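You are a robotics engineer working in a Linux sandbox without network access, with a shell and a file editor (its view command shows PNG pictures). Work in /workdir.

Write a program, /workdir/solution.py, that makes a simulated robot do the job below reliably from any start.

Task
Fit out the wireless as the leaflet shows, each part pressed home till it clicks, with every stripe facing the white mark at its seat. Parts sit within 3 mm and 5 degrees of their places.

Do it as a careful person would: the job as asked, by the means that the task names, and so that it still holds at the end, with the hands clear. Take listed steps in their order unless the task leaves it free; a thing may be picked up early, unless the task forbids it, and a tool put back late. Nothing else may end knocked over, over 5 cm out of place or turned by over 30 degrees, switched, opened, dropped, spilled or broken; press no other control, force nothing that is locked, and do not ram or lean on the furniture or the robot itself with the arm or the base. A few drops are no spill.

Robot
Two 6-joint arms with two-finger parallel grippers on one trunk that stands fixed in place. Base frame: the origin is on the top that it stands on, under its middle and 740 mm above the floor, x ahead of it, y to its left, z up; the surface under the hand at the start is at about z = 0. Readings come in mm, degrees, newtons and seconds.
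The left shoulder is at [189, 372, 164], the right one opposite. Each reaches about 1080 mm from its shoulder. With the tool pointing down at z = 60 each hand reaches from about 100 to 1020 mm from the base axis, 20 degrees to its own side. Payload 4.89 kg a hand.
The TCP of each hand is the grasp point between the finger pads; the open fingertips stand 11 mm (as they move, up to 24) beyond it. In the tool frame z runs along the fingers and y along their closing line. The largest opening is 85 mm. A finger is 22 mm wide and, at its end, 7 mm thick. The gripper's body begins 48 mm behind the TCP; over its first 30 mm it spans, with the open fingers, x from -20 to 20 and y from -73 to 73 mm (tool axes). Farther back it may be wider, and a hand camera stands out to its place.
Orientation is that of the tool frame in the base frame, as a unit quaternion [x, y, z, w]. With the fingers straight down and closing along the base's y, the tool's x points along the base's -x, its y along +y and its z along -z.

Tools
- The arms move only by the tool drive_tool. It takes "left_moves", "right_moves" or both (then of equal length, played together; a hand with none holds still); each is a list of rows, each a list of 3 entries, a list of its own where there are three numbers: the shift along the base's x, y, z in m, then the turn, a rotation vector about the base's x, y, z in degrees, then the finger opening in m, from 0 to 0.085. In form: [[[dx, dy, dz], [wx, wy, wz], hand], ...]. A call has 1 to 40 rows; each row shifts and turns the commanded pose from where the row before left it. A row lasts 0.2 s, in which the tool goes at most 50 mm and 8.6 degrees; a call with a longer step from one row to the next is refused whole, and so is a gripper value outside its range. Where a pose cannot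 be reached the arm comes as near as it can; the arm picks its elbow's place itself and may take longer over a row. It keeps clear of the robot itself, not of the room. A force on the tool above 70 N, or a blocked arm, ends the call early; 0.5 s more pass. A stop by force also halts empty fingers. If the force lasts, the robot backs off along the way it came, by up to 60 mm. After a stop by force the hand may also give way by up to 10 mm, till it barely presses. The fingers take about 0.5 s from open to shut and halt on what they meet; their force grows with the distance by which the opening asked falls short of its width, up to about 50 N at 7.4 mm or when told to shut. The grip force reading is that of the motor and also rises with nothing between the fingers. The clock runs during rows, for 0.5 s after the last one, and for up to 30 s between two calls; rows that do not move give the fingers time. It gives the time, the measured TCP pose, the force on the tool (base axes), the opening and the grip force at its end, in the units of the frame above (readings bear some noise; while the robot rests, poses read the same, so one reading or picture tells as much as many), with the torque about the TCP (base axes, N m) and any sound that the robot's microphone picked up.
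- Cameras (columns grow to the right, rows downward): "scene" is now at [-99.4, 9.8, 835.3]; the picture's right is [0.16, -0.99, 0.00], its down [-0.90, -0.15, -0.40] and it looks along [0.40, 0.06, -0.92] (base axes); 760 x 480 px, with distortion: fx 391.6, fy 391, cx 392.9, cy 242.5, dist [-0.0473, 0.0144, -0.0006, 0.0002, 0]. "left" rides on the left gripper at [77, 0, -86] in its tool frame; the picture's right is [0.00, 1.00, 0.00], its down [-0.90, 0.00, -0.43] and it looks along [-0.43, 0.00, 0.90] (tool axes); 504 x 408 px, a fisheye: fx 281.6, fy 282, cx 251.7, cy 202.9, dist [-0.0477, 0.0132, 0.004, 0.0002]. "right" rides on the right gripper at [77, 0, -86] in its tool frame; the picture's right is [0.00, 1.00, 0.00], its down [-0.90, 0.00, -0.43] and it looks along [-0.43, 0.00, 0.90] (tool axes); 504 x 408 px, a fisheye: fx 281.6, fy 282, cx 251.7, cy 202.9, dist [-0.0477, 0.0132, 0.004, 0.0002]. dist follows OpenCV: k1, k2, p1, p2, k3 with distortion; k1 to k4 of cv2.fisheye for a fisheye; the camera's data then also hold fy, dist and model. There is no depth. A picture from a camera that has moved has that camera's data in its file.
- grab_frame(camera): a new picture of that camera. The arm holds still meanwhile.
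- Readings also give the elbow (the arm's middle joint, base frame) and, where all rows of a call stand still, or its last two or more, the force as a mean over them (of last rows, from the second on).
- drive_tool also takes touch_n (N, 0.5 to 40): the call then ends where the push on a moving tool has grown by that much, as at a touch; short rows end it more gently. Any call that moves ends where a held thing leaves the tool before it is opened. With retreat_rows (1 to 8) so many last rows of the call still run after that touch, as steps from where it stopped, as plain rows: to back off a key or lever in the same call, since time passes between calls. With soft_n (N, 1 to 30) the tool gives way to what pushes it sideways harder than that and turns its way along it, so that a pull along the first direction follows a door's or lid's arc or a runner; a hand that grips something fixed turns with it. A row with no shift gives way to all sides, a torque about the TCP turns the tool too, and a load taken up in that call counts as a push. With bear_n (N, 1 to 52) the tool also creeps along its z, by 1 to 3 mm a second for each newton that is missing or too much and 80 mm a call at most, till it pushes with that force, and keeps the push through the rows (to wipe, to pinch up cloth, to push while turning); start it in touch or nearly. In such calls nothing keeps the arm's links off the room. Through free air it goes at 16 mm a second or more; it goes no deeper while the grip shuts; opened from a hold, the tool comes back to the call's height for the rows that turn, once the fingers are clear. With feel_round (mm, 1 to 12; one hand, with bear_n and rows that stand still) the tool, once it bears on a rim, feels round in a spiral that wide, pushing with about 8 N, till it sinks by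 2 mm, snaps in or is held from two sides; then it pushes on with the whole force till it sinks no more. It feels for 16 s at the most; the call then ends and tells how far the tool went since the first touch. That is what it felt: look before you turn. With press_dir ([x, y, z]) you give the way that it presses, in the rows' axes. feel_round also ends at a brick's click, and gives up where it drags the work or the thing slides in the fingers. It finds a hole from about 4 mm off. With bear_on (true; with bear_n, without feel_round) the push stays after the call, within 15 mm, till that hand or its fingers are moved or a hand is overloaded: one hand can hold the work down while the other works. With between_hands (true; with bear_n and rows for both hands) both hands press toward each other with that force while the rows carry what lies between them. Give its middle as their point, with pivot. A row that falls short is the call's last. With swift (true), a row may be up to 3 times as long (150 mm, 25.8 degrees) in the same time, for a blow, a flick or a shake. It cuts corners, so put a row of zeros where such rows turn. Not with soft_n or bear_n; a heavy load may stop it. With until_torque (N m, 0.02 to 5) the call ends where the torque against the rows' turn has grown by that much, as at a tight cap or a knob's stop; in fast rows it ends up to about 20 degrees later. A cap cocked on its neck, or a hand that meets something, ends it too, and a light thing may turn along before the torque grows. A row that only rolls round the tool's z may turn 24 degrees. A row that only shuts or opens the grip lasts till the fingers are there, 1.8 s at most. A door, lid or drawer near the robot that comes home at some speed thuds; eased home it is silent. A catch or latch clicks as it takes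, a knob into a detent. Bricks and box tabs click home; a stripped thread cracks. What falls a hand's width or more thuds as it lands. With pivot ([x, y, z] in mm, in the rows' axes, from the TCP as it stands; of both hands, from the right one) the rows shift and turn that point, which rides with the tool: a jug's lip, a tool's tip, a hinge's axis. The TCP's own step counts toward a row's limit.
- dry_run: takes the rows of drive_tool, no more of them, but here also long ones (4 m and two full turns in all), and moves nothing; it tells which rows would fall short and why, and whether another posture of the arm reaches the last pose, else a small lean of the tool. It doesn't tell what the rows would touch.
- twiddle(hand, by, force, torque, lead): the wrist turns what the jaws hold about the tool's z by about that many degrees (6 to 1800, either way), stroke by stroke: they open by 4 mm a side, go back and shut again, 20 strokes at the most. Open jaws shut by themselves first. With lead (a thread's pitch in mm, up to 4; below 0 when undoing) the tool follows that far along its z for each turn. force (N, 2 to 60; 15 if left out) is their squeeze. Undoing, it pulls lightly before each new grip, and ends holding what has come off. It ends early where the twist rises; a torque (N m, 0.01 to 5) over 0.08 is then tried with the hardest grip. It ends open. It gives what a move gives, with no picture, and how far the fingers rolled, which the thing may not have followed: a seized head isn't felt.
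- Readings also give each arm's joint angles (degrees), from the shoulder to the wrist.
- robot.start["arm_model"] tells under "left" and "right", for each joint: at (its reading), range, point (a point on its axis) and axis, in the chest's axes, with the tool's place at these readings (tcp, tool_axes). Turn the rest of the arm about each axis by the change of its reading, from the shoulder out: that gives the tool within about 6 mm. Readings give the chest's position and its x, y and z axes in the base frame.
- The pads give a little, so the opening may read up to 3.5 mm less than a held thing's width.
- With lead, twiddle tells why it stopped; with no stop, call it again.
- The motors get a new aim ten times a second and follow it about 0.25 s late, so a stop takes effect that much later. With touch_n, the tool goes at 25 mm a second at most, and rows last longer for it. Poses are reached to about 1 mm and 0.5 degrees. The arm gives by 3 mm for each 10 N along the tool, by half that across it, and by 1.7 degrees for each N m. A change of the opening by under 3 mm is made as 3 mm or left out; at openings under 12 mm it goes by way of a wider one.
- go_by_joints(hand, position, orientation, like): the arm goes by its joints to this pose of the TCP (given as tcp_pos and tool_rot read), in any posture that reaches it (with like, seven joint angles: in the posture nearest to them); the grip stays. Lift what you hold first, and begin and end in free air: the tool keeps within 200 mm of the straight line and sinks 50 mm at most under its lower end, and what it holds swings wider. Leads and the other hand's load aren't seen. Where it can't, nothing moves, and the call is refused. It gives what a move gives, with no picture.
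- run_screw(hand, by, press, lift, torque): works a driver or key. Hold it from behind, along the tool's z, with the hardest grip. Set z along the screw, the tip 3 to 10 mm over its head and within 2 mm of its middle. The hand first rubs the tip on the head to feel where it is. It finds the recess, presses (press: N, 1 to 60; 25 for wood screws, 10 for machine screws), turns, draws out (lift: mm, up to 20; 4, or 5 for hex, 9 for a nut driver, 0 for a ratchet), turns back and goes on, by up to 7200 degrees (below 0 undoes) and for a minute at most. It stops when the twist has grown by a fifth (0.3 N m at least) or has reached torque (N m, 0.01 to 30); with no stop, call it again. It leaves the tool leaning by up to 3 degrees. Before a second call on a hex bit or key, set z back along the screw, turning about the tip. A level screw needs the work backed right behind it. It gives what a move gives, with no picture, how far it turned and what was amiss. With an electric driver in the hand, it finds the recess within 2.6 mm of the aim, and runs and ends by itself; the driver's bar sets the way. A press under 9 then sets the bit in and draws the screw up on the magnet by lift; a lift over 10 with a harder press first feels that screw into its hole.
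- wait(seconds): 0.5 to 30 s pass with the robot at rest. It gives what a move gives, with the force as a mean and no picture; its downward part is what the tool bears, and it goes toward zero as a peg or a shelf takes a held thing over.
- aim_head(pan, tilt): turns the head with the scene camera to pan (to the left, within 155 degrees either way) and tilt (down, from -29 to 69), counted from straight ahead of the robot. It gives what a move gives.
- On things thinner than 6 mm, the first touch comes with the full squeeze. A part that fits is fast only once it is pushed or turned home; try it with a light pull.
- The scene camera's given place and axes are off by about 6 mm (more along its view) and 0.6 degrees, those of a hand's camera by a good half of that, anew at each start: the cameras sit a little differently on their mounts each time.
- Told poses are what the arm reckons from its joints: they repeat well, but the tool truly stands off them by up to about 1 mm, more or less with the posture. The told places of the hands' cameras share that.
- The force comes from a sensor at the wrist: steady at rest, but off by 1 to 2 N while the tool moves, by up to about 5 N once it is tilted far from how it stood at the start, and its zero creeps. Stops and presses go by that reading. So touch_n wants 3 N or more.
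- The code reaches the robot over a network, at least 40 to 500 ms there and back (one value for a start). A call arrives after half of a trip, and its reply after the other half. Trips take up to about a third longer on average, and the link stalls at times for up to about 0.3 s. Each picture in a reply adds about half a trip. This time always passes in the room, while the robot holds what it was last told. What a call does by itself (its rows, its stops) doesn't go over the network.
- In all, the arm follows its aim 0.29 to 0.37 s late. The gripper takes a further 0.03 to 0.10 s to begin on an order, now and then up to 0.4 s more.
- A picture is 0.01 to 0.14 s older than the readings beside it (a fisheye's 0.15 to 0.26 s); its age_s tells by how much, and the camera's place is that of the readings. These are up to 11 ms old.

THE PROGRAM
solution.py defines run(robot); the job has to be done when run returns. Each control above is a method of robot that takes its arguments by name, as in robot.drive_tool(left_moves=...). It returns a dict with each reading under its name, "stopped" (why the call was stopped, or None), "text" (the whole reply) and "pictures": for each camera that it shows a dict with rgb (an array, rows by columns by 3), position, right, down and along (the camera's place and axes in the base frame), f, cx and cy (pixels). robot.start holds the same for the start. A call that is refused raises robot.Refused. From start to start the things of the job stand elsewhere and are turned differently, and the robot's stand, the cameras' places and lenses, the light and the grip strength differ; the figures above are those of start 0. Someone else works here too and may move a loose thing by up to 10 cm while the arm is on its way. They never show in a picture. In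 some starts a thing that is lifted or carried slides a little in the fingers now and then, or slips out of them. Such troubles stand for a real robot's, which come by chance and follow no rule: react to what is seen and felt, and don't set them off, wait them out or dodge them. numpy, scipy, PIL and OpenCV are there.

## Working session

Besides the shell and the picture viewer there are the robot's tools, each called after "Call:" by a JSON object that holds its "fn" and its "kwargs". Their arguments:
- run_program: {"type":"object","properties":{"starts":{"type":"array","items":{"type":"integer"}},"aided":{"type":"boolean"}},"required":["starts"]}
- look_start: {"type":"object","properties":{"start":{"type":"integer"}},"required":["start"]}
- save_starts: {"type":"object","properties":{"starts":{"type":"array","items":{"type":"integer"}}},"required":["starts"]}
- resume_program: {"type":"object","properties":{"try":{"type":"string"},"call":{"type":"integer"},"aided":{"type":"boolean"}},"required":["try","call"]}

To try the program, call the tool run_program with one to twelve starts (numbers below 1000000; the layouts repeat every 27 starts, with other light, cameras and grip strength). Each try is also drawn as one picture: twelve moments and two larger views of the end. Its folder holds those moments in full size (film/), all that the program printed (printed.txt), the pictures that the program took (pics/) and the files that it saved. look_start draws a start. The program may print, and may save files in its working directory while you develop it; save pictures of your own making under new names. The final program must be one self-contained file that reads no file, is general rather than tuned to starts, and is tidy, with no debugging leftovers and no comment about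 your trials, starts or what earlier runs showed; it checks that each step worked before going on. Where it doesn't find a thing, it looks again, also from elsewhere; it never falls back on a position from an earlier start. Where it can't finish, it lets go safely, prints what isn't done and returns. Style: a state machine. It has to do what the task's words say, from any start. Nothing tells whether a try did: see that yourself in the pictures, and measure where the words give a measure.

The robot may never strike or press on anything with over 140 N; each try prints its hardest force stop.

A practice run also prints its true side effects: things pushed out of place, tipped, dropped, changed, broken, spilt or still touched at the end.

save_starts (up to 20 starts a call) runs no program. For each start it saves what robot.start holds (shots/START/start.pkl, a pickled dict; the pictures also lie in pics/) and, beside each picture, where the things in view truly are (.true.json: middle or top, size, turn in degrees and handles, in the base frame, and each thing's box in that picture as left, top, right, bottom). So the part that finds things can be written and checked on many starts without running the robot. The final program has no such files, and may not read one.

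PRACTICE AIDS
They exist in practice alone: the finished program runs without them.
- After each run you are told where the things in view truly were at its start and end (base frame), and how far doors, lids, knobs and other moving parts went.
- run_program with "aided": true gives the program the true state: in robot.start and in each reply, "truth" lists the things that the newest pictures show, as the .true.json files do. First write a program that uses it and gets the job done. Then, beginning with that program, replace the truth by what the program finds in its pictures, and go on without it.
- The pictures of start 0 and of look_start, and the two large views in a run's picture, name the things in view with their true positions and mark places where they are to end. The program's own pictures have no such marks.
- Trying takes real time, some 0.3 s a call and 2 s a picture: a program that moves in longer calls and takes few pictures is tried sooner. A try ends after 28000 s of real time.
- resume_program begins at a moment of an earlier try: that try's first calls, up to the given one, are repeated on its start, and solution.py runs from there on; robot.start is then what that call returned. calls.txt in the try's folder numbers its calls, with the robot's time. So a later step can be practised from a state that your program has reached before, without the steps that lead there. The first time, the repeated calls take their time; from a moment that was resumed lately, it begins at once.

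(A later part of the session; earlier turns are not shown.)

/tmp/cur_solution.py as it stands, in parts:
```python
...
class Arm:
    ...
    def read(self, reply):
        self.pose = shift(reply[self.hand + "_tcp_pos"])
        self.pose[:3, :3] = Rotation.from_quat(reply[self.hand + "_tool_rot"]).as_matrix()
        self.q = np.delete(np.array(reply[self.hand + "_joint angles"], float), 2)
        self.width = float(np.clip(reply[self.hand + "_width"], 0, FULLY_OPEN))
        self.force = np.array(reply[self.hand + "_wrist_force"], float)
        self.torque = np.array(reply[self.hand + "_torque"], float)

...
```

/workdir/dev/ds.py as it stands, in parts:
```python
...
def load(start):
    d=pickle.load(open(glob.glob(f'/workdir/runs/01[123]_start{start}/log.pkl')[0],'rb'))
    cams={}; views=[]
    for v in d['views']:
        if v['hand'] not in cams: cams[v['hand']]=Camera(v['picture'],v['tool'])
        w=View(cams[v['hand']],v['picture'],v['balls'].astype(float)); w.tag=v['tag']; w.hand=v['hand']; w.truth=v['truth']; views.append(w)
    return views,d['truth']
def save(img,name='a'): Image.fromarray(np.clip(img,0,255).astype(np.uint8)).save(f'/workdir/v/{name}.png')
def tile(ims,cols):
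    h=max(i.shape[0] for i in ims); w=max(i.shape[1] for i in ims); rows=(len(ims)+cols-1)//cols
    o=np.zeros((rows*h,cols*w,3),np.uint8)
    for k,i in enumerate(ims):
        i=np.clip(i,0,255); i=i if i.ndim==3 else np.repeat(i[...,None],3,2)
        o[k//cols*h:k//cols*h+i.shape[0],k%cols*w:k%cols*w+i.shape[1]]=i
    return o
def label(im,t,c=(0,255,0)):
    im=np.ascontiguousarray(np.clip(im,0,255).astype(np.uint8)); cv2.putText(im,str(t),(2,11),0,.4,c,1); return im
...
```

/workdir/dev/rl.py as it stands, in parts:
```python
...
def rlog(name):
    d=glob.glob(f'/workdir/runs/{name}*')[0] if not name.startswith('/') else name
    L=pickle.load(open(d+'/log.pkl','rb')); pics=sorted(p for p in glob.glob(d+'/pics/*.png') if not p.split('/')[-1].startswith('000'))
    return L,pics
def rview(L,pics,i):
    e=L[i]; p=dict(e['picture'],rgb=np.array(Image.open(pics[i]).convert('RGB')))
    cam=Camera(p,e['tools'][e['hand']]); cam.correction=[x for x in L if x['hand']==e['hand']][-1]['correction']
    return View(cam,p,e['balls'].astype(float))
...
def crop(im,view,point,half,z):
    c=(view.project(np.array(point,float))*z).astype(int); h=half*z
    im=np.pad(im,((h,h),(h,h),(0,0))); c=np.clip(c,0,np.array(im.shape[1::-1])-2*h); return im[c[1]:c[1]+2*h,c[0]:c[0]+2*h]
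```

Call:
{"fn": "run_program", "kwargs": {"starts": [0,3,5,11,14,17,20,25], "aided": true}}

```text
start 0: the program ran to its end; ended at 349 s after 149 calls; force stops 0; side effects: none; picture: runs/024_start0/film.png
truly, at the start (base frame, mm): wireless case middle [336.0, 135.0, 33.0], turned -90.0 degrees; red valve middle [195.0, 508.0, 15.0], turned 22.0 degrees; gold valve middle [320.0, 346.0, 15.0], turned 13.0 degrees; grey valve middle [267.0, 610.0, 21.0], turned 56.0 degrees; clear valve middle [426.0, -360.0, 19.0], turned 66.0 degrees; blue valve middle [149.0, 164.0, 17.0], turned -154.0 degrees; green coil middle [401.0, 453.0, 15.0], turned 109.0 degrees; screening can middle [171.0, 269.0, 22.0], turned 114.0 degrees; orange coil middle [391.0, -251.0, 15.0], turned -88.0 degrees; screening can middle [417.0, -163.0, 22.0], turned 108.0 degrees; fluted knob middle [157.0, 353.0, 9.0], turned -176.0 degrees; fluted knob middle [139.0, -44.0, 9.0], turned 81.0 degrees; tuning dial middle [118.0, -276.0, 11.0], turned 154.0 degrees; wireless leaflet middle [606.0, 204.0, 133.0], turned -97.0 degrees; stall preserve middle [491.0, 1026.0, 53.0], turned -91.0 degrees; short valve rack middle [266.0, -165.0, 11.0], turned -90.0 degrees
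truly, at the end (base frame, mm): 
truly, parts that move: coffer lid turns from 0 (shut) to 100 (open) degrees: -0 at the start, -0 to -0 on the way, -0 at the end
end 348.4 cpu 25 MB 251

start 3: the program ran to its end; ended at 378 s after 160 calls; force stops 0; side effects: none; picture: runs/024_start3/film.png
truly, at the start (base frame, mm): wireless case middle [352.0, -151.0, 33.0], turned -92.0 degrees; red valve middle [365.0, 79.0, 15.0], turned -130.0 degrees; gold valve middle [383.0, 245.0, 15.0], turned 73.0 degrees; grey valve middle [169.0, -7.0, 18.0], turned 125.0 degrees; clear valve middle [322.0, -546.0, 19.0], turned -4.0 degrees; blue valve middle [499.0, -221.0, 17.0], turned 22.0 degrees; green coil middle [166.0, 87.0, 15.0], turned -173.0 degrees; screening can middle [149.0, 240.0, 22.0], turned -102.0 degrees; orange coil middle [137.0, -277.0, 15.0], turned -20.0 degrees; screening can middle [187.0, -629.0, 22.0], turned -105.0 degrees; fluted knob middle [101.0, 55.0, 9.0], turned -12.0 degrees; fluted knob middle [398.0, -351.0, 9.0], turned 82.0 degrees; tuning dial middle [365.0, -448.0, 11.0], turned 122.0 degrees; wireless leaflet middle [625.0, -165.0, 133.0], turned -90.0 degrees; coffer lid middle [646.0, -625.0, 59.0], turned to -0.0 degrees (shut 0.0, open 100.0); spares coffer middle [646.0, -625.0, 28.0], turned -84.0 degrees
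truly, at the end (base frame, mm): wireless case middle [352.0, -151.0, 33.0], turned -92.0 degrees; red valve middle [200.0, -144.0, 15.0], turned -50.0 degrees; gold valve middle [383.0, 245.0, 15.0], turned 73.0 degrees; grey valve middle [339.0, -220.0, 68.0], turned -76.0 degrees; clear valve middle [564.0, -548.0, 19.0], turned 21.0 degrees; blue valve middle [499.0, -221.0, 17.0], turned 22.0 degrees; green coil middle [96.0, 161.0, 16.0], turned 43.0 degrees; screening can middle [316.0, -522.0, 23.0], turned -176.0 degrees; orange coil middle [477.0, 1.0, 16.0], turned -13.0 degrees; screening can middle [187.0, -629.0, 22.0], turned -105.0 degrees; fluted knob middle [100.0, 55.0, 9.0], turned -20.0 degrees; fluted knob middle [399.0, -352.0, 9.0], turned 94.0 degrees; tuning dial middle [369.0, -447.0, 11.0], turned 122.0 degrees; short valve rack middle [266.0, -465.0, 11.0], turned -90.0 degrees; wireless leaflet middle [625.0, -165.0, 133.0], turned -90.0 degrees; long valve rack middle [266.0, 150.0, 11.0], turned -90.0 degrees
truly, parts that move: coffer lid turns from 0 (shut) to 100 (open) degrees: -0 at the start, -0 to -0 on the way, -0 at the end
end 378.2 cpu 36 MB 232

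start 5: the program ran to its end; ended at 508 s after 191 calls; force stops 0; side effects: none; picture: runs/024_start5/film.png
truly, at the start (base frame, mm): wireless case middle [253.0, 50.0, 33.0], turned 15.0 degrees; red valve middle [335.0, 261.0, 15.0], turned 72.0 degrees; gold valve middle [281.0, 183.0, 15.0], turned -77.0 degrees; grey valve middle [329.0, 468.0, 18.0], turned -47.0 degrees; clear valve middle [441.0, -178.0, 19.0], turned 9.0 degrees; blue valve middle [367.0, -142.0, 17.0], turned -4.0 degrees; green coil middle [431.0, 354.0, 16.0], turned 21.0 degrees; screening can middle [142.0, 531.0, 22.0], turned 52.0 degrees; orange coil middle [198.0, -411.0, 15.0], turned 96.0 degrees; screening can middle [301.0, -194.0, 22.0], turned 89.0 degrees; fluted knob middle [93.0, 255.0, 9.0], turned -173.0 degrees; fluted knob middle [456.0, -381.0, 9.0], turned -22.0 degrees; tuning dial middle [363.0, -307.0, 11.0], turned -105.0 degrees; coffer lid middle [595.0, -425.0, 59.0], turned to -0.0 degrees (shut 0.0, open 100.0); spares coffer middle [596.0, -425.0, 28.0], turned -84.0 degrees; wireless leaflet middle [582.0, 9.0, 133.0], turned -90.0 degrees
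truly, at the end (base frame, mm): wireless case middle [253.0, 50.0, 33.0], turned 15.0 degrees; red valve middle [335.0, 261.0, 15.0], turned 72.0 degrees; gold valve middle [302.0, -276.0, 15.0], turned -29.0 degrees; grey valve middle [392.0, -31.0, 18.0], turned -67.0 degrees; clear valve middle [469.0, -185.0, 19.0], turned -9.0 degrees; blue valve middle [437.0, -168.0, 17.0], turned 165.0 degrees; green coil middle [431.0, 354.0, 16.0], turned 21.0 degrees; screening can middle [142.0, 531.0, 22.0], turned 52.0 degrees; orange coil middle [14.0, 234.0, 16.0], turned 44.0 degrees; screening can middle [217.0, 370.0, 45.0], turned -143.0 degrees; fluted knob middle [159.0, 247.0, 9.0], turned 9.0 degrees; fluted knob middle [312.0, -315.0, 9.0], turned 110.0 degrees; tuning dial middle [449.0, -320.0, 11.0], turned -98.0 degrees; wireless leaflet middle [582.0, 9.0, 133.0], turned -90.0 degrees; short valve rack middle [216.0, -265.0, 11.0], turned -90.0 degrees; coffer lid middle [595.0, -425.0, 59.0], turned to -0.0 degrees (shut 0.0, open 100.0)
truly, parts that move: coffer lid turns from 0 (shut) to 100 (open) degrees: -0 at the start, -0 to -0 on the way, -0 at the end
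end 507.2 cpu 34 MB 235

start 11: the program ran to its end; ended at 403 s after 172 calls; force stops 0; side effects: none; picture: runs/024_start11/film.png
truly, at the start (base frame, mm): wireless case middle [342.0, -163.0, 33.0], turned -86.0 degrees; red valve middle [183.0, -130.0, 15.0], turned -16.0 degrees; gold valve middle [239.0, 325.0, 15.0], turned 110.0 degrees; grey valve middle [179.0, 149.0, 18.0], turned -166.0 degrees; clear valve middle [59.0, -208.0, 19.0], turned 175.0 degrees; blue valve middle [434.0, -577.0, 17.0], turned -108.0 degrees; green coil middle [82.0, 249.0, 15.0], turned 96.0 degrees; screening can middle [468.0, 236.0, 22.0], turned 22.0 degrees; orange coil middle [410.0, -431.0, 15.0], turned -139.0 degrees; screening can middle [257.0, -616.0, 22.0], turned 144.0 degrees; fluted knob middle [368.0, 103.0, 9.0], turned 11.0 degrees; fluted knob middle [104.0, -304.0, 9.0], turned 101.0 degrees; tuning dial middle [346.0, -658.0, 11.0], turned -17.0 degrees; wireless leaflet middle [633.0, -178.0, 133.0], turned -90.0 degrees; short valve rack middle [266.0, -465.0, 11.0], turned -90.0 degrees; coffer lid middle [646.0, -625.0, 59.0], turned to -0.0 degrees (shut 0.0, open 100.0)
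truly, at the end (base frame, mm): wireless case middle [342.0, -163.0, 33.0], turned -86.0 degrees; red valve middle [-62.0, -106.0, 15.0], turned 96.0 degrees; gold valve middle [239.0, 325.0, 15.0], turned 110.0 degrees; grey valve middle [179.0, 149.0, 18.0], turned -166.0 degrees; clear valve middle [354.0, -246.0, 69.0], turned -104.0 degrees; blue valve middle [434.0, -577.0, 17.0], turned -108.0 degrees; green coil middle [454.0, -414.0, 33.0], turned 142.0 degrees; screening can middle [222.0, -553.0, 37.0], turned -120.0 degrees; orange coil middle [371.0, -476.0, 16.0], turned 36.0 degrees; screening can middle [257.0, -618.0, 23.0], turned -125.0 degrees; fluted knob middle [499.0, 184.0, 9.0], turned 132.0 degrees; fluted knob middle [414.0, 136.0, 13.0], turned 141.0 degrees; tuning dial middle [348.0, -660.0, 11.0], turned -15.0 degrees; short valve rack middle [266.0, -465.0, 11.0], turned -90.0 degrees; wireless leaflet middle [633.0, -178.0, 133.0], turned -90.0 degrees; long valve rack middle [266.0, 150.0, 11.0], turned -90.0 degrees
truly, parts that move: coffer lid turns from 0 (shut) to 100 (open) degrees: -0 at the start, -0 to -0 on the way, -0 at the end
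end 402.9 cpu 34 MB 243

start 14: the program ran to its end; ended at 462 s after 181 calls; force stops 0; side effects: none; picture: runs/024_start14/film.png
truly, at the start (base frame, mm): wireless case middle [336.0, 135.0, 33.0], turned -90.0 degrees; red valve middle [186.0, 504.0, 15.0], turned -43.0 degrees; gold valve middle [184.0, 346.0, 15.0], turned -69.0 degrees; grey valve middle [183.0, 282.0, 18.0], turned 169.0 degrees; clear valve middle [315.0, -350.0, 19.0], turned 43.0 degrees; blue valve middle [467.0, -9.0, 17.0], turned 158.0 degrees; green coil middle [272.0, 602.0, 15.0], turned -142.0 degrees; screening can middle [356.0, 496.0, 22.0], turned 168.0 degrees; orange coil middle [359.0, -232.0, 15.0], turned -164.0 degrees; screening can middle [396.0, -132.0, 22.0], turned 128.0 degrees; fluted knob middle [419.0, 583.0, 9.0], turned -63.0 degrees; fluted knob middle [496.0, -213.0, 9.0], turned -6.0 degrees; tuning dial middle [150.0, -273.0, 11.0], turned -7.0 degrees; wireless leaflet middle [625.0, 135.0, 133.0], turned -90.0 degrees; stall preserve middle [491.0, 1026.0, 53.0], turned -91.0 degrees; stall preserve middle [479.0, 1108.0, 53.0], turned -103.0 degrees
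truly, at the end (base frame, mm): wireless case middle [336.0, 135.0, 33.0], turned -90.0 degrees; red valve middle [157.0, 545.0, 15.0], turned 120.0 degrees; gold valve middle [338.0, 169.0, 67.0], turned -127.0 degrees; grey valve middle [183.0, 282.0, 18.0], turned 169.0 degrees; clear valve middle [315.0, -350.0, 19.0], turned 43.0 degrees; blue valve middle [205.0, 411.0, 18.0], turned 156.0 degrees; green coil middle [368.0, 45.0, 67.0], turned 96.0 degrees; screening can middle [493.0, 796.0, 23.0], turned 55.0 degrees; fluted knob middle [423.0, 586.0, 9.0], turned -74.0 degrees; long valve rack middle [266.0, 450.0, 11.0], turned -90.0 degrees
truly, parts that move: coffer lid turns from 0 (shut) to 100 (open) degrees: -0 at the start, -0 to -0 on the way, -0 at the end
end 461.8 cpu 31 MB 245

start 17: the program ran to its end; ended at 386 s after 178 calls; force stops 0; side effects: none; picture: runs/024_start17/film.png
truly, at the start (base frame, mm): wireless case middle [336.0, -65.0, 33.0], turned -90.0 degrees; red valve middle [130.0, 17.0, 15.0], turned -104.0 degrees; gold valve middle [491.0, 96.0, 15.0], turned 36.0 degrees; grey valve middle [442.0, 281.0, 18.0], turned -84.0 degrees; clear valve middle [467.0, -489.0, 19.0], turned -105.0 degrees; blue valve middle [498.0, -56.0, 17.0], turned 21.0 degrees; green coil middle [141.0, -48.0, 16.0], turned 25.0 degrees; screening can middle [133.0, 156.0, 22.0], turned -118.0 degrees; orange coil middle [505.0, -368.0, 15.0], turned 162.0 degrees; screening can middle [377.0, -295.0, 22.0], turned 31.0 degrees; fluted knob middle [397.0, 181.0, 9.0], turned -97.0 degrees; fluted knob middle [214.0, -486.0, 9.0], turned 10.0 degrees; tuning dial middle [106.0, -246.0, 11.0], turned 155.0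 degrees; wireless leaflet middle [625.0, -65.0, 133.0], turned -90.0 degrees; short valve rack middle [266.0, -365.0, 11.0], turned -90.0 degrees; coffer lid middle [645.0, -525.0, 59.0], turned to -0.0 degrees (shut 0.0, open 100.0)
truly, at the end (base frame, mm): wireless case middle [336.0, -65.0, 33.0], turned -90.0 degrees; red valve middle [130.0, 17.0, 15.0], turned -104.0 degrees; gold valve middle [346.0, -23.0, 66.0], turned 49.0 degrees; grey valve middle [364.0, -249.0, 18.0], turned -77.0 degrees; clear valve middle [467.0, -489.0, 19.0], turned -105.0 degrees; blue valve middle [498.0, -56.0, 17.0], turned 21.0 degrees; green coil middle [141.0, -48.0, 16.0], turned 25.0 degrees; screening can middle [432.0, 187.0, 23.0], turned 78.0 degrees; orange coil middle [392.0, -95.0, 72.0], turned 113.0 degrees; screening can middle [378.0, -296.0, 23.0], turned 118.0 degrees; fluted knob middle [420.0, 154.0, 9.0], turned -147.0 degrees; fluted knob middle [454.0, 271.0, 13.0], turned -150.0 degrees; tuning dial middle [107.0, -245.0, 11.0], turned 152.0 degrees; short valve rack middle [266.0, -365.0, 11.0], turned -90.0 degrees; wireless leaflet middle [625.0, -65.0, 133.0], turned -90.0 degrees; coffer lid middle [645.0, -525.0, 59.0], turned to -0.0 degrees (shut 0.0, open 100.0)
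truly, parts that move: coffer lid turns from 0 (shut) to 100 (open) degrees: -0 at the start, -0 to -0 on the way, -0 at the end
end 386.2 cpu 26 MB 254

start 20: the program ran to its end; ended at 394 s after 156 calls; force stops 0; side effects: none; picture: runs/024_start20/film.png
truly, at the start (base frame, mm): wireless case middle [347.0, -155.0, 33.0], turned -87.0 degrees; red valve middle [160.0, 272.0, 15.0], turned -72.0 degrees; gold valve middle [173.0, -35.0, 15.0], turned -125.0 degrees; grey valve middle [182.0, 144.0, 18.0], turned 143.0 degrees; clear valve middle [382.0, -553.0, 19.0], turned 17.0 degrees; blue valve middle [324.0, -378.0, 17.0], turned 19.0 degrees; green coil middle [185.0, -226.0, 15.0], turned -150.0 degrees; screening can middle [205.0, 321.0, 22.0], turned -40.0 degrees; orange coil middle [499.0, -458.0, 15.0], turned -38.0 degrees; screening can middle [419.0, -453.0, 22.0], turned 65.0 degrees; fluted knob middle [176.0, 65.0, 9.0], turned -110.0 degrees; fluted knob middle [212.0, -622.0, 9.0], turned 128.0 degrees; tuning dial middle [416.0, -375.0, 11.0], turned -177.0 degrees; wireless leaflet middle [579.0, -128.0, 133.0], turned -86.0 degrees; coffer lid middle [646.0, -625.0, 59.0], turned to -0.0 degrees (shut 0.0, open 100.0); spares coffer middle [646.0, -625.0, 28.0], turned -84.0 degrees
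truly, at the end (base frame, mm): 
truly, parts that move: coffer lid turns from 0 (shut) to 100 (open) degrees: -0 at the start, -0 to -0 on the way, -0 at the end
end 393.0 cpu 25 MB 243

start 25: the program ran to its end; ended at 392 s after 170 calls; force stops 0; side effects: valve red on the floor; picture: runs/024_start25/film.png
truly, at the start (base frame, mm): wireless case middle [331.0, 64.0, 33.0], turned -90.0 degrees; red valve middle [310.0, 461.0, 15.0], turned -149.0 degrees; gold valve middle [187.0, 48.0, 15.0], turned -21.0 degrees; grey valve middle [244.0, 401.0, 18.0], turned -48.0 degrees; clear valve middle [464.0, -178.0, 19.0], turned 171.0 degrees; blue valve middle [404.0, -396.0, 17.0], turned -123.0 degrees; green coil middle [149.0, 190.0, 15.0], turned -30.0 degrees; screening can middle [353.0, 374.0, 22.0], turned 148.0 degrees; orange coil middle [479.0, 11.0, 15.0], turned -161.0 degrees; fluted knob middle [362.0, 497.0, 9.0], turned -5.0 degrees; fluted knob middle [566.0, -179.0, 9.0], turned 152.0 degrees; tuning dial middle [364.0, -218.0, 11.0], turned -54.0 degrees; coffer lid middle [645.0, -375.0, 59.0], turned to -0.0 degrees (shut 0.0, open 100.0); wireless leaflet middle [625.0, 85.0, 133.0], turned -90.0 degrees; spares coffer middle [646.0, -375.0, 28.0], turned -84.0 degrees; short valve rack middle [266.0, -215.0, 11.0], turned -90.0 degrees
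truly, at the end (base frame, mm): wireless case middle [331.0, 64.0, 33.0], turned -90.0 degrees; gold valve middle [43.0, 81.0, 15.0], turned 168.0 degrees; grey valve middle [244.0, 401.0, 18.0], turned -48.0 degrees; clear valve middle [127.0, 316.0, 19.0], turned 61.0 degrees; blue valve middle [404.0, -396.0, 17.0], turned -123.0 degrees; green coil middle [213.0, 165.0, 16.0], turned 178.0 degrees; screening can middle [334.0, -41.0, 73.0], turned 26.0 degrees; orange coil middle [212.0, 68.0, 16.0], turned 50.0 degrees; screening can middle [76.0, -278.0, 22.0], turned -136.0 degrees; fluted knob middle [337.0, 83.0, 59.0], turned -72.0 degrees; fluted knob middle [562.0, -178.0, 9.0], turned 123.0 degrees; tuning dial middle [339.0, -275.0, 11.0], turned -61.0 degrees; long valve rack middle [229.0, 490.0, 11.0], turned -118.0 degrees
truly, parts that move: coffer lid turns from 0 (shut) to 100 (open) degrees: -0 at the start, -0 to -0 on the way, -0 at the end
end 391.2 cpu 24 MB 242
```

```bash
cd /workdir && mv dev/force.py dev/force_drop.txt && grep -h DROP runs/024_*/trace.txt | awk '{$1="";print}' | sed 's/ valve//; s/ coil//; s/  */ /g' | sort -k2,3 | cut -c1-100 | paste - - | column -t -s$'\t' | cut -c1-190
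```

```text
bash: column: command not found
```

```bash
cd /workdir && cat > /tmp/d1.py <<'EOF'
import pickle,glob,numpy as np,collections
G=collections.defaultdict(list)
for d in sorted(glob.glob('/workdir/runs/024_*')):
    L=pickle.load(open(d+'/log.pkl','rb'))
    for l in open(d+'/trace.txt'):
        if l.startswith('DROP') and 'failed' not in l:
            n=int(l.split()[1]); mode=[m for m in('tilt','case','flat','rack','part') if f' {m} ' in l][0]; at,t=L[n]['drop']; k=L[n]['step']
            G[(k if k in('can','dial','knob') else 'plug',mode)].append(f"{d.split('start')[1]}#{n}:{np.linalg.norm((t['centre']-at)[:2]):.0f}mm,z{t['centre'][2]:.0f},t{t['tilt']}")
        elif l.startswith('DROP'): print(d[-7:],l.strip())
for g in sorted(G): print(g,' '.join(G[g]))
EOF
python3 /tmp/d1.py
```

```text
_start0 DROP failed knob no place to go to can be reached
_start0 DROP failed can min() iterable argument is empty
_start0 DROP failed orange coil min() iterable argument is empty
_start0 DROP failed gold valve min() iterable argument is empty
_start0 DROP failed blue valve min() iterable argument is empty
start11 DROP failed clear valve no place to go to can be reached
start14 DROP failed green coil no place to go to can be reached
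start14 DROP failed gold valve no place to go to can be reached
start17 DROP failed orange coil no place to go to can be reached
start17 DROP failed gold valve no place to go to can be reached
start20 DROP failed dial min() iterable argument is empty
start20 DROP failed knob min() iterable argument is empty
start20 DROP failed knob min() iterable argument is empty
start20 DROP failed can min() iterable argument is empty
start20 DROP failed orange coil no place to go to can be reached
start20 DROP failed red valve min() iterable argument is empty
start20 DROP failed grey valve min() iterable argument is empty
start25 DROP failed knob no place to go to can be reached
start25 DROP failed can no place to go to can be reached
start25 DROP failed red valve no place to go to can be reached
_start3 DROP failed orange coil no place to go to can be reached
_start3 DROP failed grey valve no place to go to can be reached
('can', 'rack') 11#37:49mm,z37,t65 3#35:7mm,z23,t90 5#38:18mm,z45,t90
('can', 'tilt') 14#48:329mm,z23,t90 17#37:81mm,z23,t90
('dial', 'flat') 5#18:86mm,z11,t180
('dial', 'tilt') 0#21:4mm,z11,t0 11#20:3mm,z11,t0 14#30:1mm,z11,t0 17#21:2mm,z11,t0 25#22:2mm,z11,t0 3#19:5mm,z11,t0
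('knob', 'flat') 3#29:2mm,z9,t0
('knob', 'tilt') 0#26:2mm,z9,t0 11#25:67mm,z9,t180 11#30:36mm,z13,t89 14#35:5mm,z9,t0 14#40:124mm,z9,t180 17#26:33mm,z9,t180 17#31:31mm,z9,t180 25#29:5mm,z9,t0 3#24:1mm,z9,t0 5#26:2mm,z9,t180 5#31:16mm,z9,t0
('plug', 'part') 11#42:31mm,z33,t180 11#47:137mm,z15,t91 17#48:46mm,z18,t87 25#37:25mm,z16,t93 25#42:676mm,z-725,t91 25#45:158mm,z19,t85 3#42:125mm,z15,t91 5#53:103mm,z18,t87
('plug', 'rack') 14#57:40mm,z18,t87 5#43:572mm,z16,t93 5#48:65mm,z15,t91
```

```bash
cd /workdir && sed -n 5,22p runs/024_start20/trace.txt | cut -c1-200; cat > /tmp/d2.py <<'EOF'
exec(open('/workdir/dev/rl.py').read())
ims=[]
for st,n in((5,18),(11,25),(11,30),(17,26),(11,42),(11,37),(3,29)):
    L,pics=rlog(f'/workdir/runs/024_start{st}'); at,t=L[n]['drop']
    for i in (n,n+1):
        v=rview(L,pics,i); ims.append(label(cv2.resize(crop(v.rgb,v,t['centre'],45,1),(216,216),interpolation=cv2.INTER_CUBIC),f'{st}#{i} t{t["tilt"]}'))
L,pics=rlog('/workdir/runs/024_start20'); print([(i,e['state'],len(e['truth'] or [])) for i,e in enumerate(L)][14:26])
ims.append(cv2.resize(rview(L,pics,21).rgb,(216,216)))
save(tile(ims,6))
EOF
python3 /tmp/d2.py
```

```text
[100s cpu10 #17] approach 
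[112s cpu10 #18] grasp 
  refit 0.53
DROP failed dial min() iterable argument is empty
[146s cpu12 #20] next_step knob
[146s cpu12 #20] approach 
[152s cpu13 #21] grasp 
  refit 0.92
DROP failed knob min() iterable argument is empty
[183s cpu14 #23] next_step knob
[183s cpu14 #23] approach 
[192s cpu14 #24] grasp 
grasp: the fingers missed the knob
[201s cpu15 #24] recover 
[206s cpu15 #24] approach 
[212s cpu15 #25] grasp 
[212s cpu15 #25] approach 
[216s cpu16 #26] grasp 
[(14, 'survey', 16), (15, 'survey', 16), (16, 'survey', 15), (17, 'approach', 16), (18, 'grasp', 16), (19, 'drop', 0), (20, 'approach', 0), (21, 'grasp', 0), (22, 'drop', 0), (23, 'approach', 0), (24, 'approach', 0), (25, 'approach', 0)]
```

View /workdir/v/a.png

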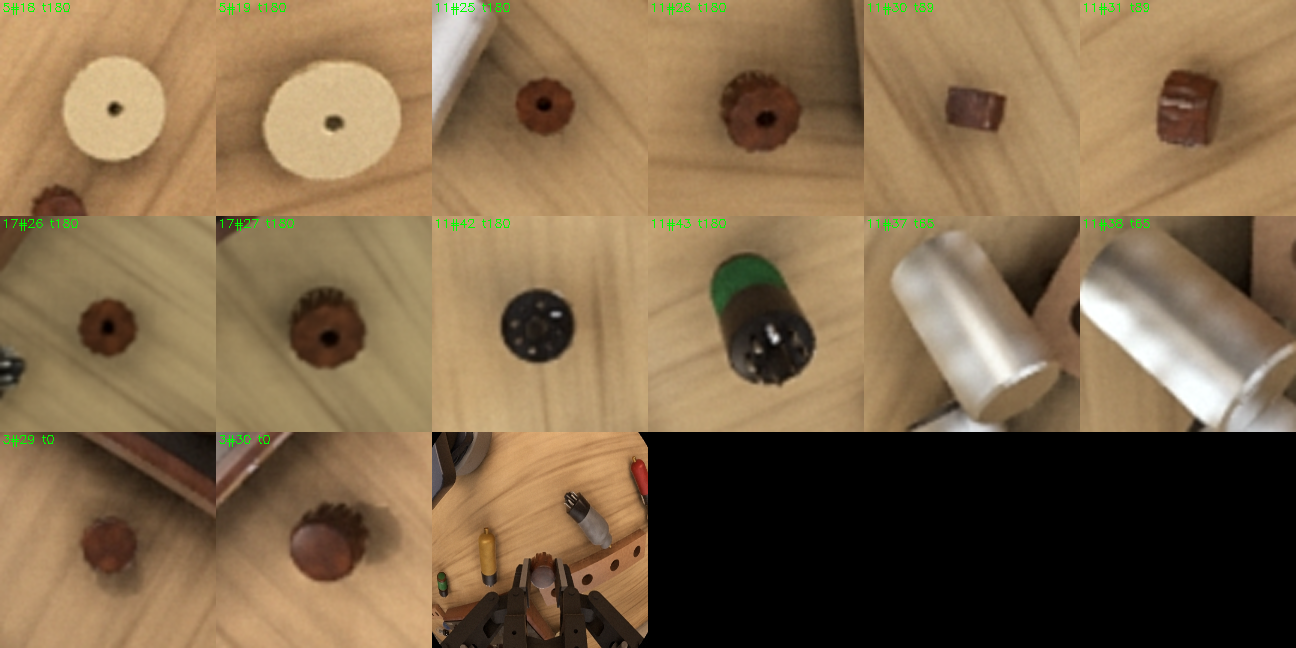

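```bash
cd /workdir && sed -n 75,130p src/d_camera.py; sed -n 95,158p src/c_arm.py; sed -n 173,198p src/c_arm.py
```

```text
        distance, pixels = np.linalg.norm(offset, axis=1), self.project(balls[:, :3])
        for i in np.argsort(balls[:, 3] - distance):
            if distance[i] > balls[i, 3] + 10 and offset[i] @ self.pose[:3, 2] > 0:
                size = self.camera.focal[0] * np.arcsin((balls[i, 3] + 1.5) / distance[i]) * 1.05 + 1
                cv2.circle(depth, pixels[i].round().astype(int).tolist(), int(size), int(distance[i]), -1)
        return depth

    def shows(self, points, pixels=None):
        """Whether the points are in the picture and not behind the robot."""
        pixels = self.project(points) if pixels is None else pixels
        blocked = lookup(self.blocked, pixels, cv2.INTER_NEAREST)
        return self.camera.sees(pixels) & (blocked > np.linalg.norm(points - self.eye, axis=-1))

    @cached_property
    def grey(self):
        return np.log(self.rgb.mean(2, dtype=np.float32) + 20)

    @cached_property
    def colours(self):
        """Brightness, redness and blueness of each pixel, smoothed for finding edges."""
        return cv2.GaussianBlur(self.rgb @ np.float32([[0.25, 1, 0], [0.25, -1, -1], [0.25, 0, 1]]), (0, 0), 0.7)

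    @cached_property
    def tones(self):
        """Log brightness, redness and blueness of each pixel, less those of the bench's wood near it."""
        tones = np.log(self.rgb + np.float32(6)) @ np.float32([[1 / 3, 1, 0], [1 / 3, -1, -1], [1 / 3, 0, 1]])
        bench = grid(np.arange(0, 680, 20), np.arange(-600, 600, 20))
        samples = lookup(tones, self.project(bench))[self.shows(bench)]
        samples = samples[np.all(np.abs(samples - WOOD_TONES) < [1.0, 0.14, 0.12], 1)]
        usual = np.median(samples, 0) if len(samples) > 10 else WOOD_TONES
        wood, small = usual, cv2.resize(tones, None, fx=0.25, fy=0.25, interpolation=cv2.INTER_AREA)
        for limits, blur in (([1.0, 0.08, 0.11], 16), ([0.9, 0.055, 0.09], 9), ([0.8, 0.045, 0.08], 5)):
            mask = np.all(np.abs(small - wood) < limits, 2, keepdims=True).astype(np.float32)
            sums = cv2.GaussianBlur(np.concatenate([small * mask, mask], 2), (0, 0), blur)
            wood = (sums[..., :3] + 0.03 * wood) / (sums[..., 3:] + 0.03)
        glare = (self.rgb[..., :1] > 250) & (tones[..., 2:] < usual[2] + 0.1)  # wood too bright to tell its tones
        return (tones - cv2.resize(wood.astype(np.float32), tones.shape[1::-1])) * np.where(glare, np.float32(0.3), 1)

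    def layer(self, colours):
        """How likely each pixel is to have one of the colours."""
        if colours not in self.layers:
            shares = colour_shares(self.tones)
            self.layers[colours] = sum(shares[name] for name in colours.split())
        return self.layers[colours]


WOOD_TONES = np.array([4.95, 0.2, -0.32])


def lookup(image, pixels, how=cv2.INTER_LINEAR):
    """The image's values at pixels of any shape."""
    count = pixels.size // 2
    rows = np.zeros((count // 512 + 1, 512, 2), np.float32)
    rows.reshape(-1, 2)[:count] = pixels.reshape(-1, 2)
    values = cv2.remap(image, rows, None, how, borderMode=cv2.BORDER_REPLICATE)
    return values.reshape((-1,) + image.shape[2:])[:count].reshape(pixels.shape[:-1] + image.shape[2:])
    knuckle = np.array([0, inner + 25.7, tip - 51])
    finger = [beads([x, inner + 3.5, tip - 3.5], [x, inner + 3.5, tip - 34], 6, 3.5) for x in (-7.8, -2.6, 2.6, 7.8)]
    for x in (-3.5, 3.5):
        finger.append(beads([x, inner + 8, tip - 11], [x, inner + 8, tip - 32], 4, 5.6))
        finger.append(beads([x, inner + 13, tip - 39], knuckle + 2 * x * X, 3, 6.5))
        finger.append(beads(knuckle + 2 * x * X, [2 * x, 62, -88], 5, 10.0))
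        finger.append(beads([3 * x, inner + 10, tip - 46], [3 * x, 13, -75], 4, 8.0))
    finger = np.concatenate(finger)
    body = [beads([0, -28, -70], [0, 28, -70], 3, 22.0), beads([0, -45, -92], [0, 45, -92], 2, 20.0),
            beads([0, 0, -104], [0, 0, -135], 2, 42.0), beads([42, 0, -135], [78, 0, -105], 3, 16.0),
            beads([80, 0, -96], [80, 0, -96], 1, 23.0), beads([-40, 0, -128], [-40, 0, -128], 1, 18.0)]
    return np.concatenate([finger, finger * [1, -1, 1, 1]] + body)


def place_balls(poses, balls):
    """Balls given in a frame, for each pose of that frame (n x k x 4)."""
    poses = np.reshape(poses, (-1, 4, 4))
    centres = balls[:, :3] @ poses[:, :3, :3].transpose(0, 2, 1) + poses[:, None, :3, 3]
    return np.concatenate([centres, np.broadcast_to(balls[:, 3:], centres.shape[:2] + (1,))], 2)


def bounds(balls):
    return (balls[..., :3] - balls[..., 3:]).min(-2), (balls[..., :3] + balls[..., 3:]).max(-2)


def near_balls(balls, others, far):
    """Those of the balls (n x k x 4) that come near the others in any of the n arrangements."""
    low, high = bounds(others)
    reach = balls[..., 3:] + far
    near = (balls[..., :3] > low[:, None] - reach) & (balls[..., :3] < high[:, None] + reach)
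    return balls[:, near.all(2).any(0)]


def ball_gap(a, b, far=60.0):
    """The least gap (up to far) between two sets of balls (n x k x 4; n may be 1), for each n."""
    count = max(len(a), len(b))
    a, b = near_balls(a, b, far), near_balls(b, a, far)
    gap = np.full(count, far)
    if a.size and b.size:
        a, b = (np.broadcast_to(c.astype(np.float32), (count,) + c.shape[1:]) for c in (a, b))
        size = max(1, 500000 // (a.shape[1] * b.shape[1]))
        for i in range(0, count, size):
            p, q = a[i:i + size], b[i:i + size]
            square = (np.sum(p[..., :3] ** 2, 2)[..., None] + np.sum(q[..., :3] ** 2, 2)[:, None]
                      - 2 * p[..., :3] @ q[..., :3].transpose(0, 2, 1))
            gap[i:i + size] = (np.sqrt(np.abs(square)) - p[..., 3:] - q[:, None, :, 3]).min((1, 2))
    return np.minimum(gap, far)


@dataclass
class Solid:
    """A box, or a cylinder along z, about the origin of its pose."""
    pose: np.ndarray
    half: tuple
    round: bool = False

    def distance(self, points):
        p = np.abs((points - self.pose[:3, 3]) @ self.pose[:3, :3])
        if self.round:
            p = np.stack([np.hypot(p[..., 0], p[..., 1]), p[..., 2]], -1) - self.half[1:]
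        else:
            p = p - self.half
        return np.linalg.norm(np.maximum(p, 0), axis=-1) + np.minimum(p.max(-1), 0)

    return Solid(pose @ shift(Z * (low + high) / 2), (radius, radius, (high - low) / 2), True)


def solid_gap(balls, solids, far=60.0):
    """The least gap (up to far) between balls (n x k x 4) and solids, for each n."""
    gap = np.full(len(balls), far)
    low, high = bounds(balls)
    for solid in solids:
        centre, extent = solid.pose[:3, 3], np.abs(solid.pose[:3, :3]) @ solid.half
        near = np.all((low < centre + extent + far) & (high > centre - extent - far), 1)
        if near.any():
            gaps = solid.distance(balls[near, :, :3]) - balls[near, :, 3]
            gap[near] = np.minimum(gap[near], gaps.min(1))
    return gap


def column(hand):
    foot = shift([SHOULDER[0], SHOULDER[1] * (-1 if hand == "left" else 1), 0])
    return [cylinder(foot, 0, 100, 76), cylinder(foot, 0, 240, 62)]


MAST = [cylinder(np.eye(4), 0, 30, 40), cylinder(frame([10, 0, 0], [-0.23, 0, 1]), 0, 880, 25)]


COLUMN_BALLS = np.concatenate([beads([60, y, 25], [60, y, 190], 7, 60) for y in (-420, 420)]
                              + [beads([15, 0, 30], [-60, 0, 400], 9, 38)])
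```

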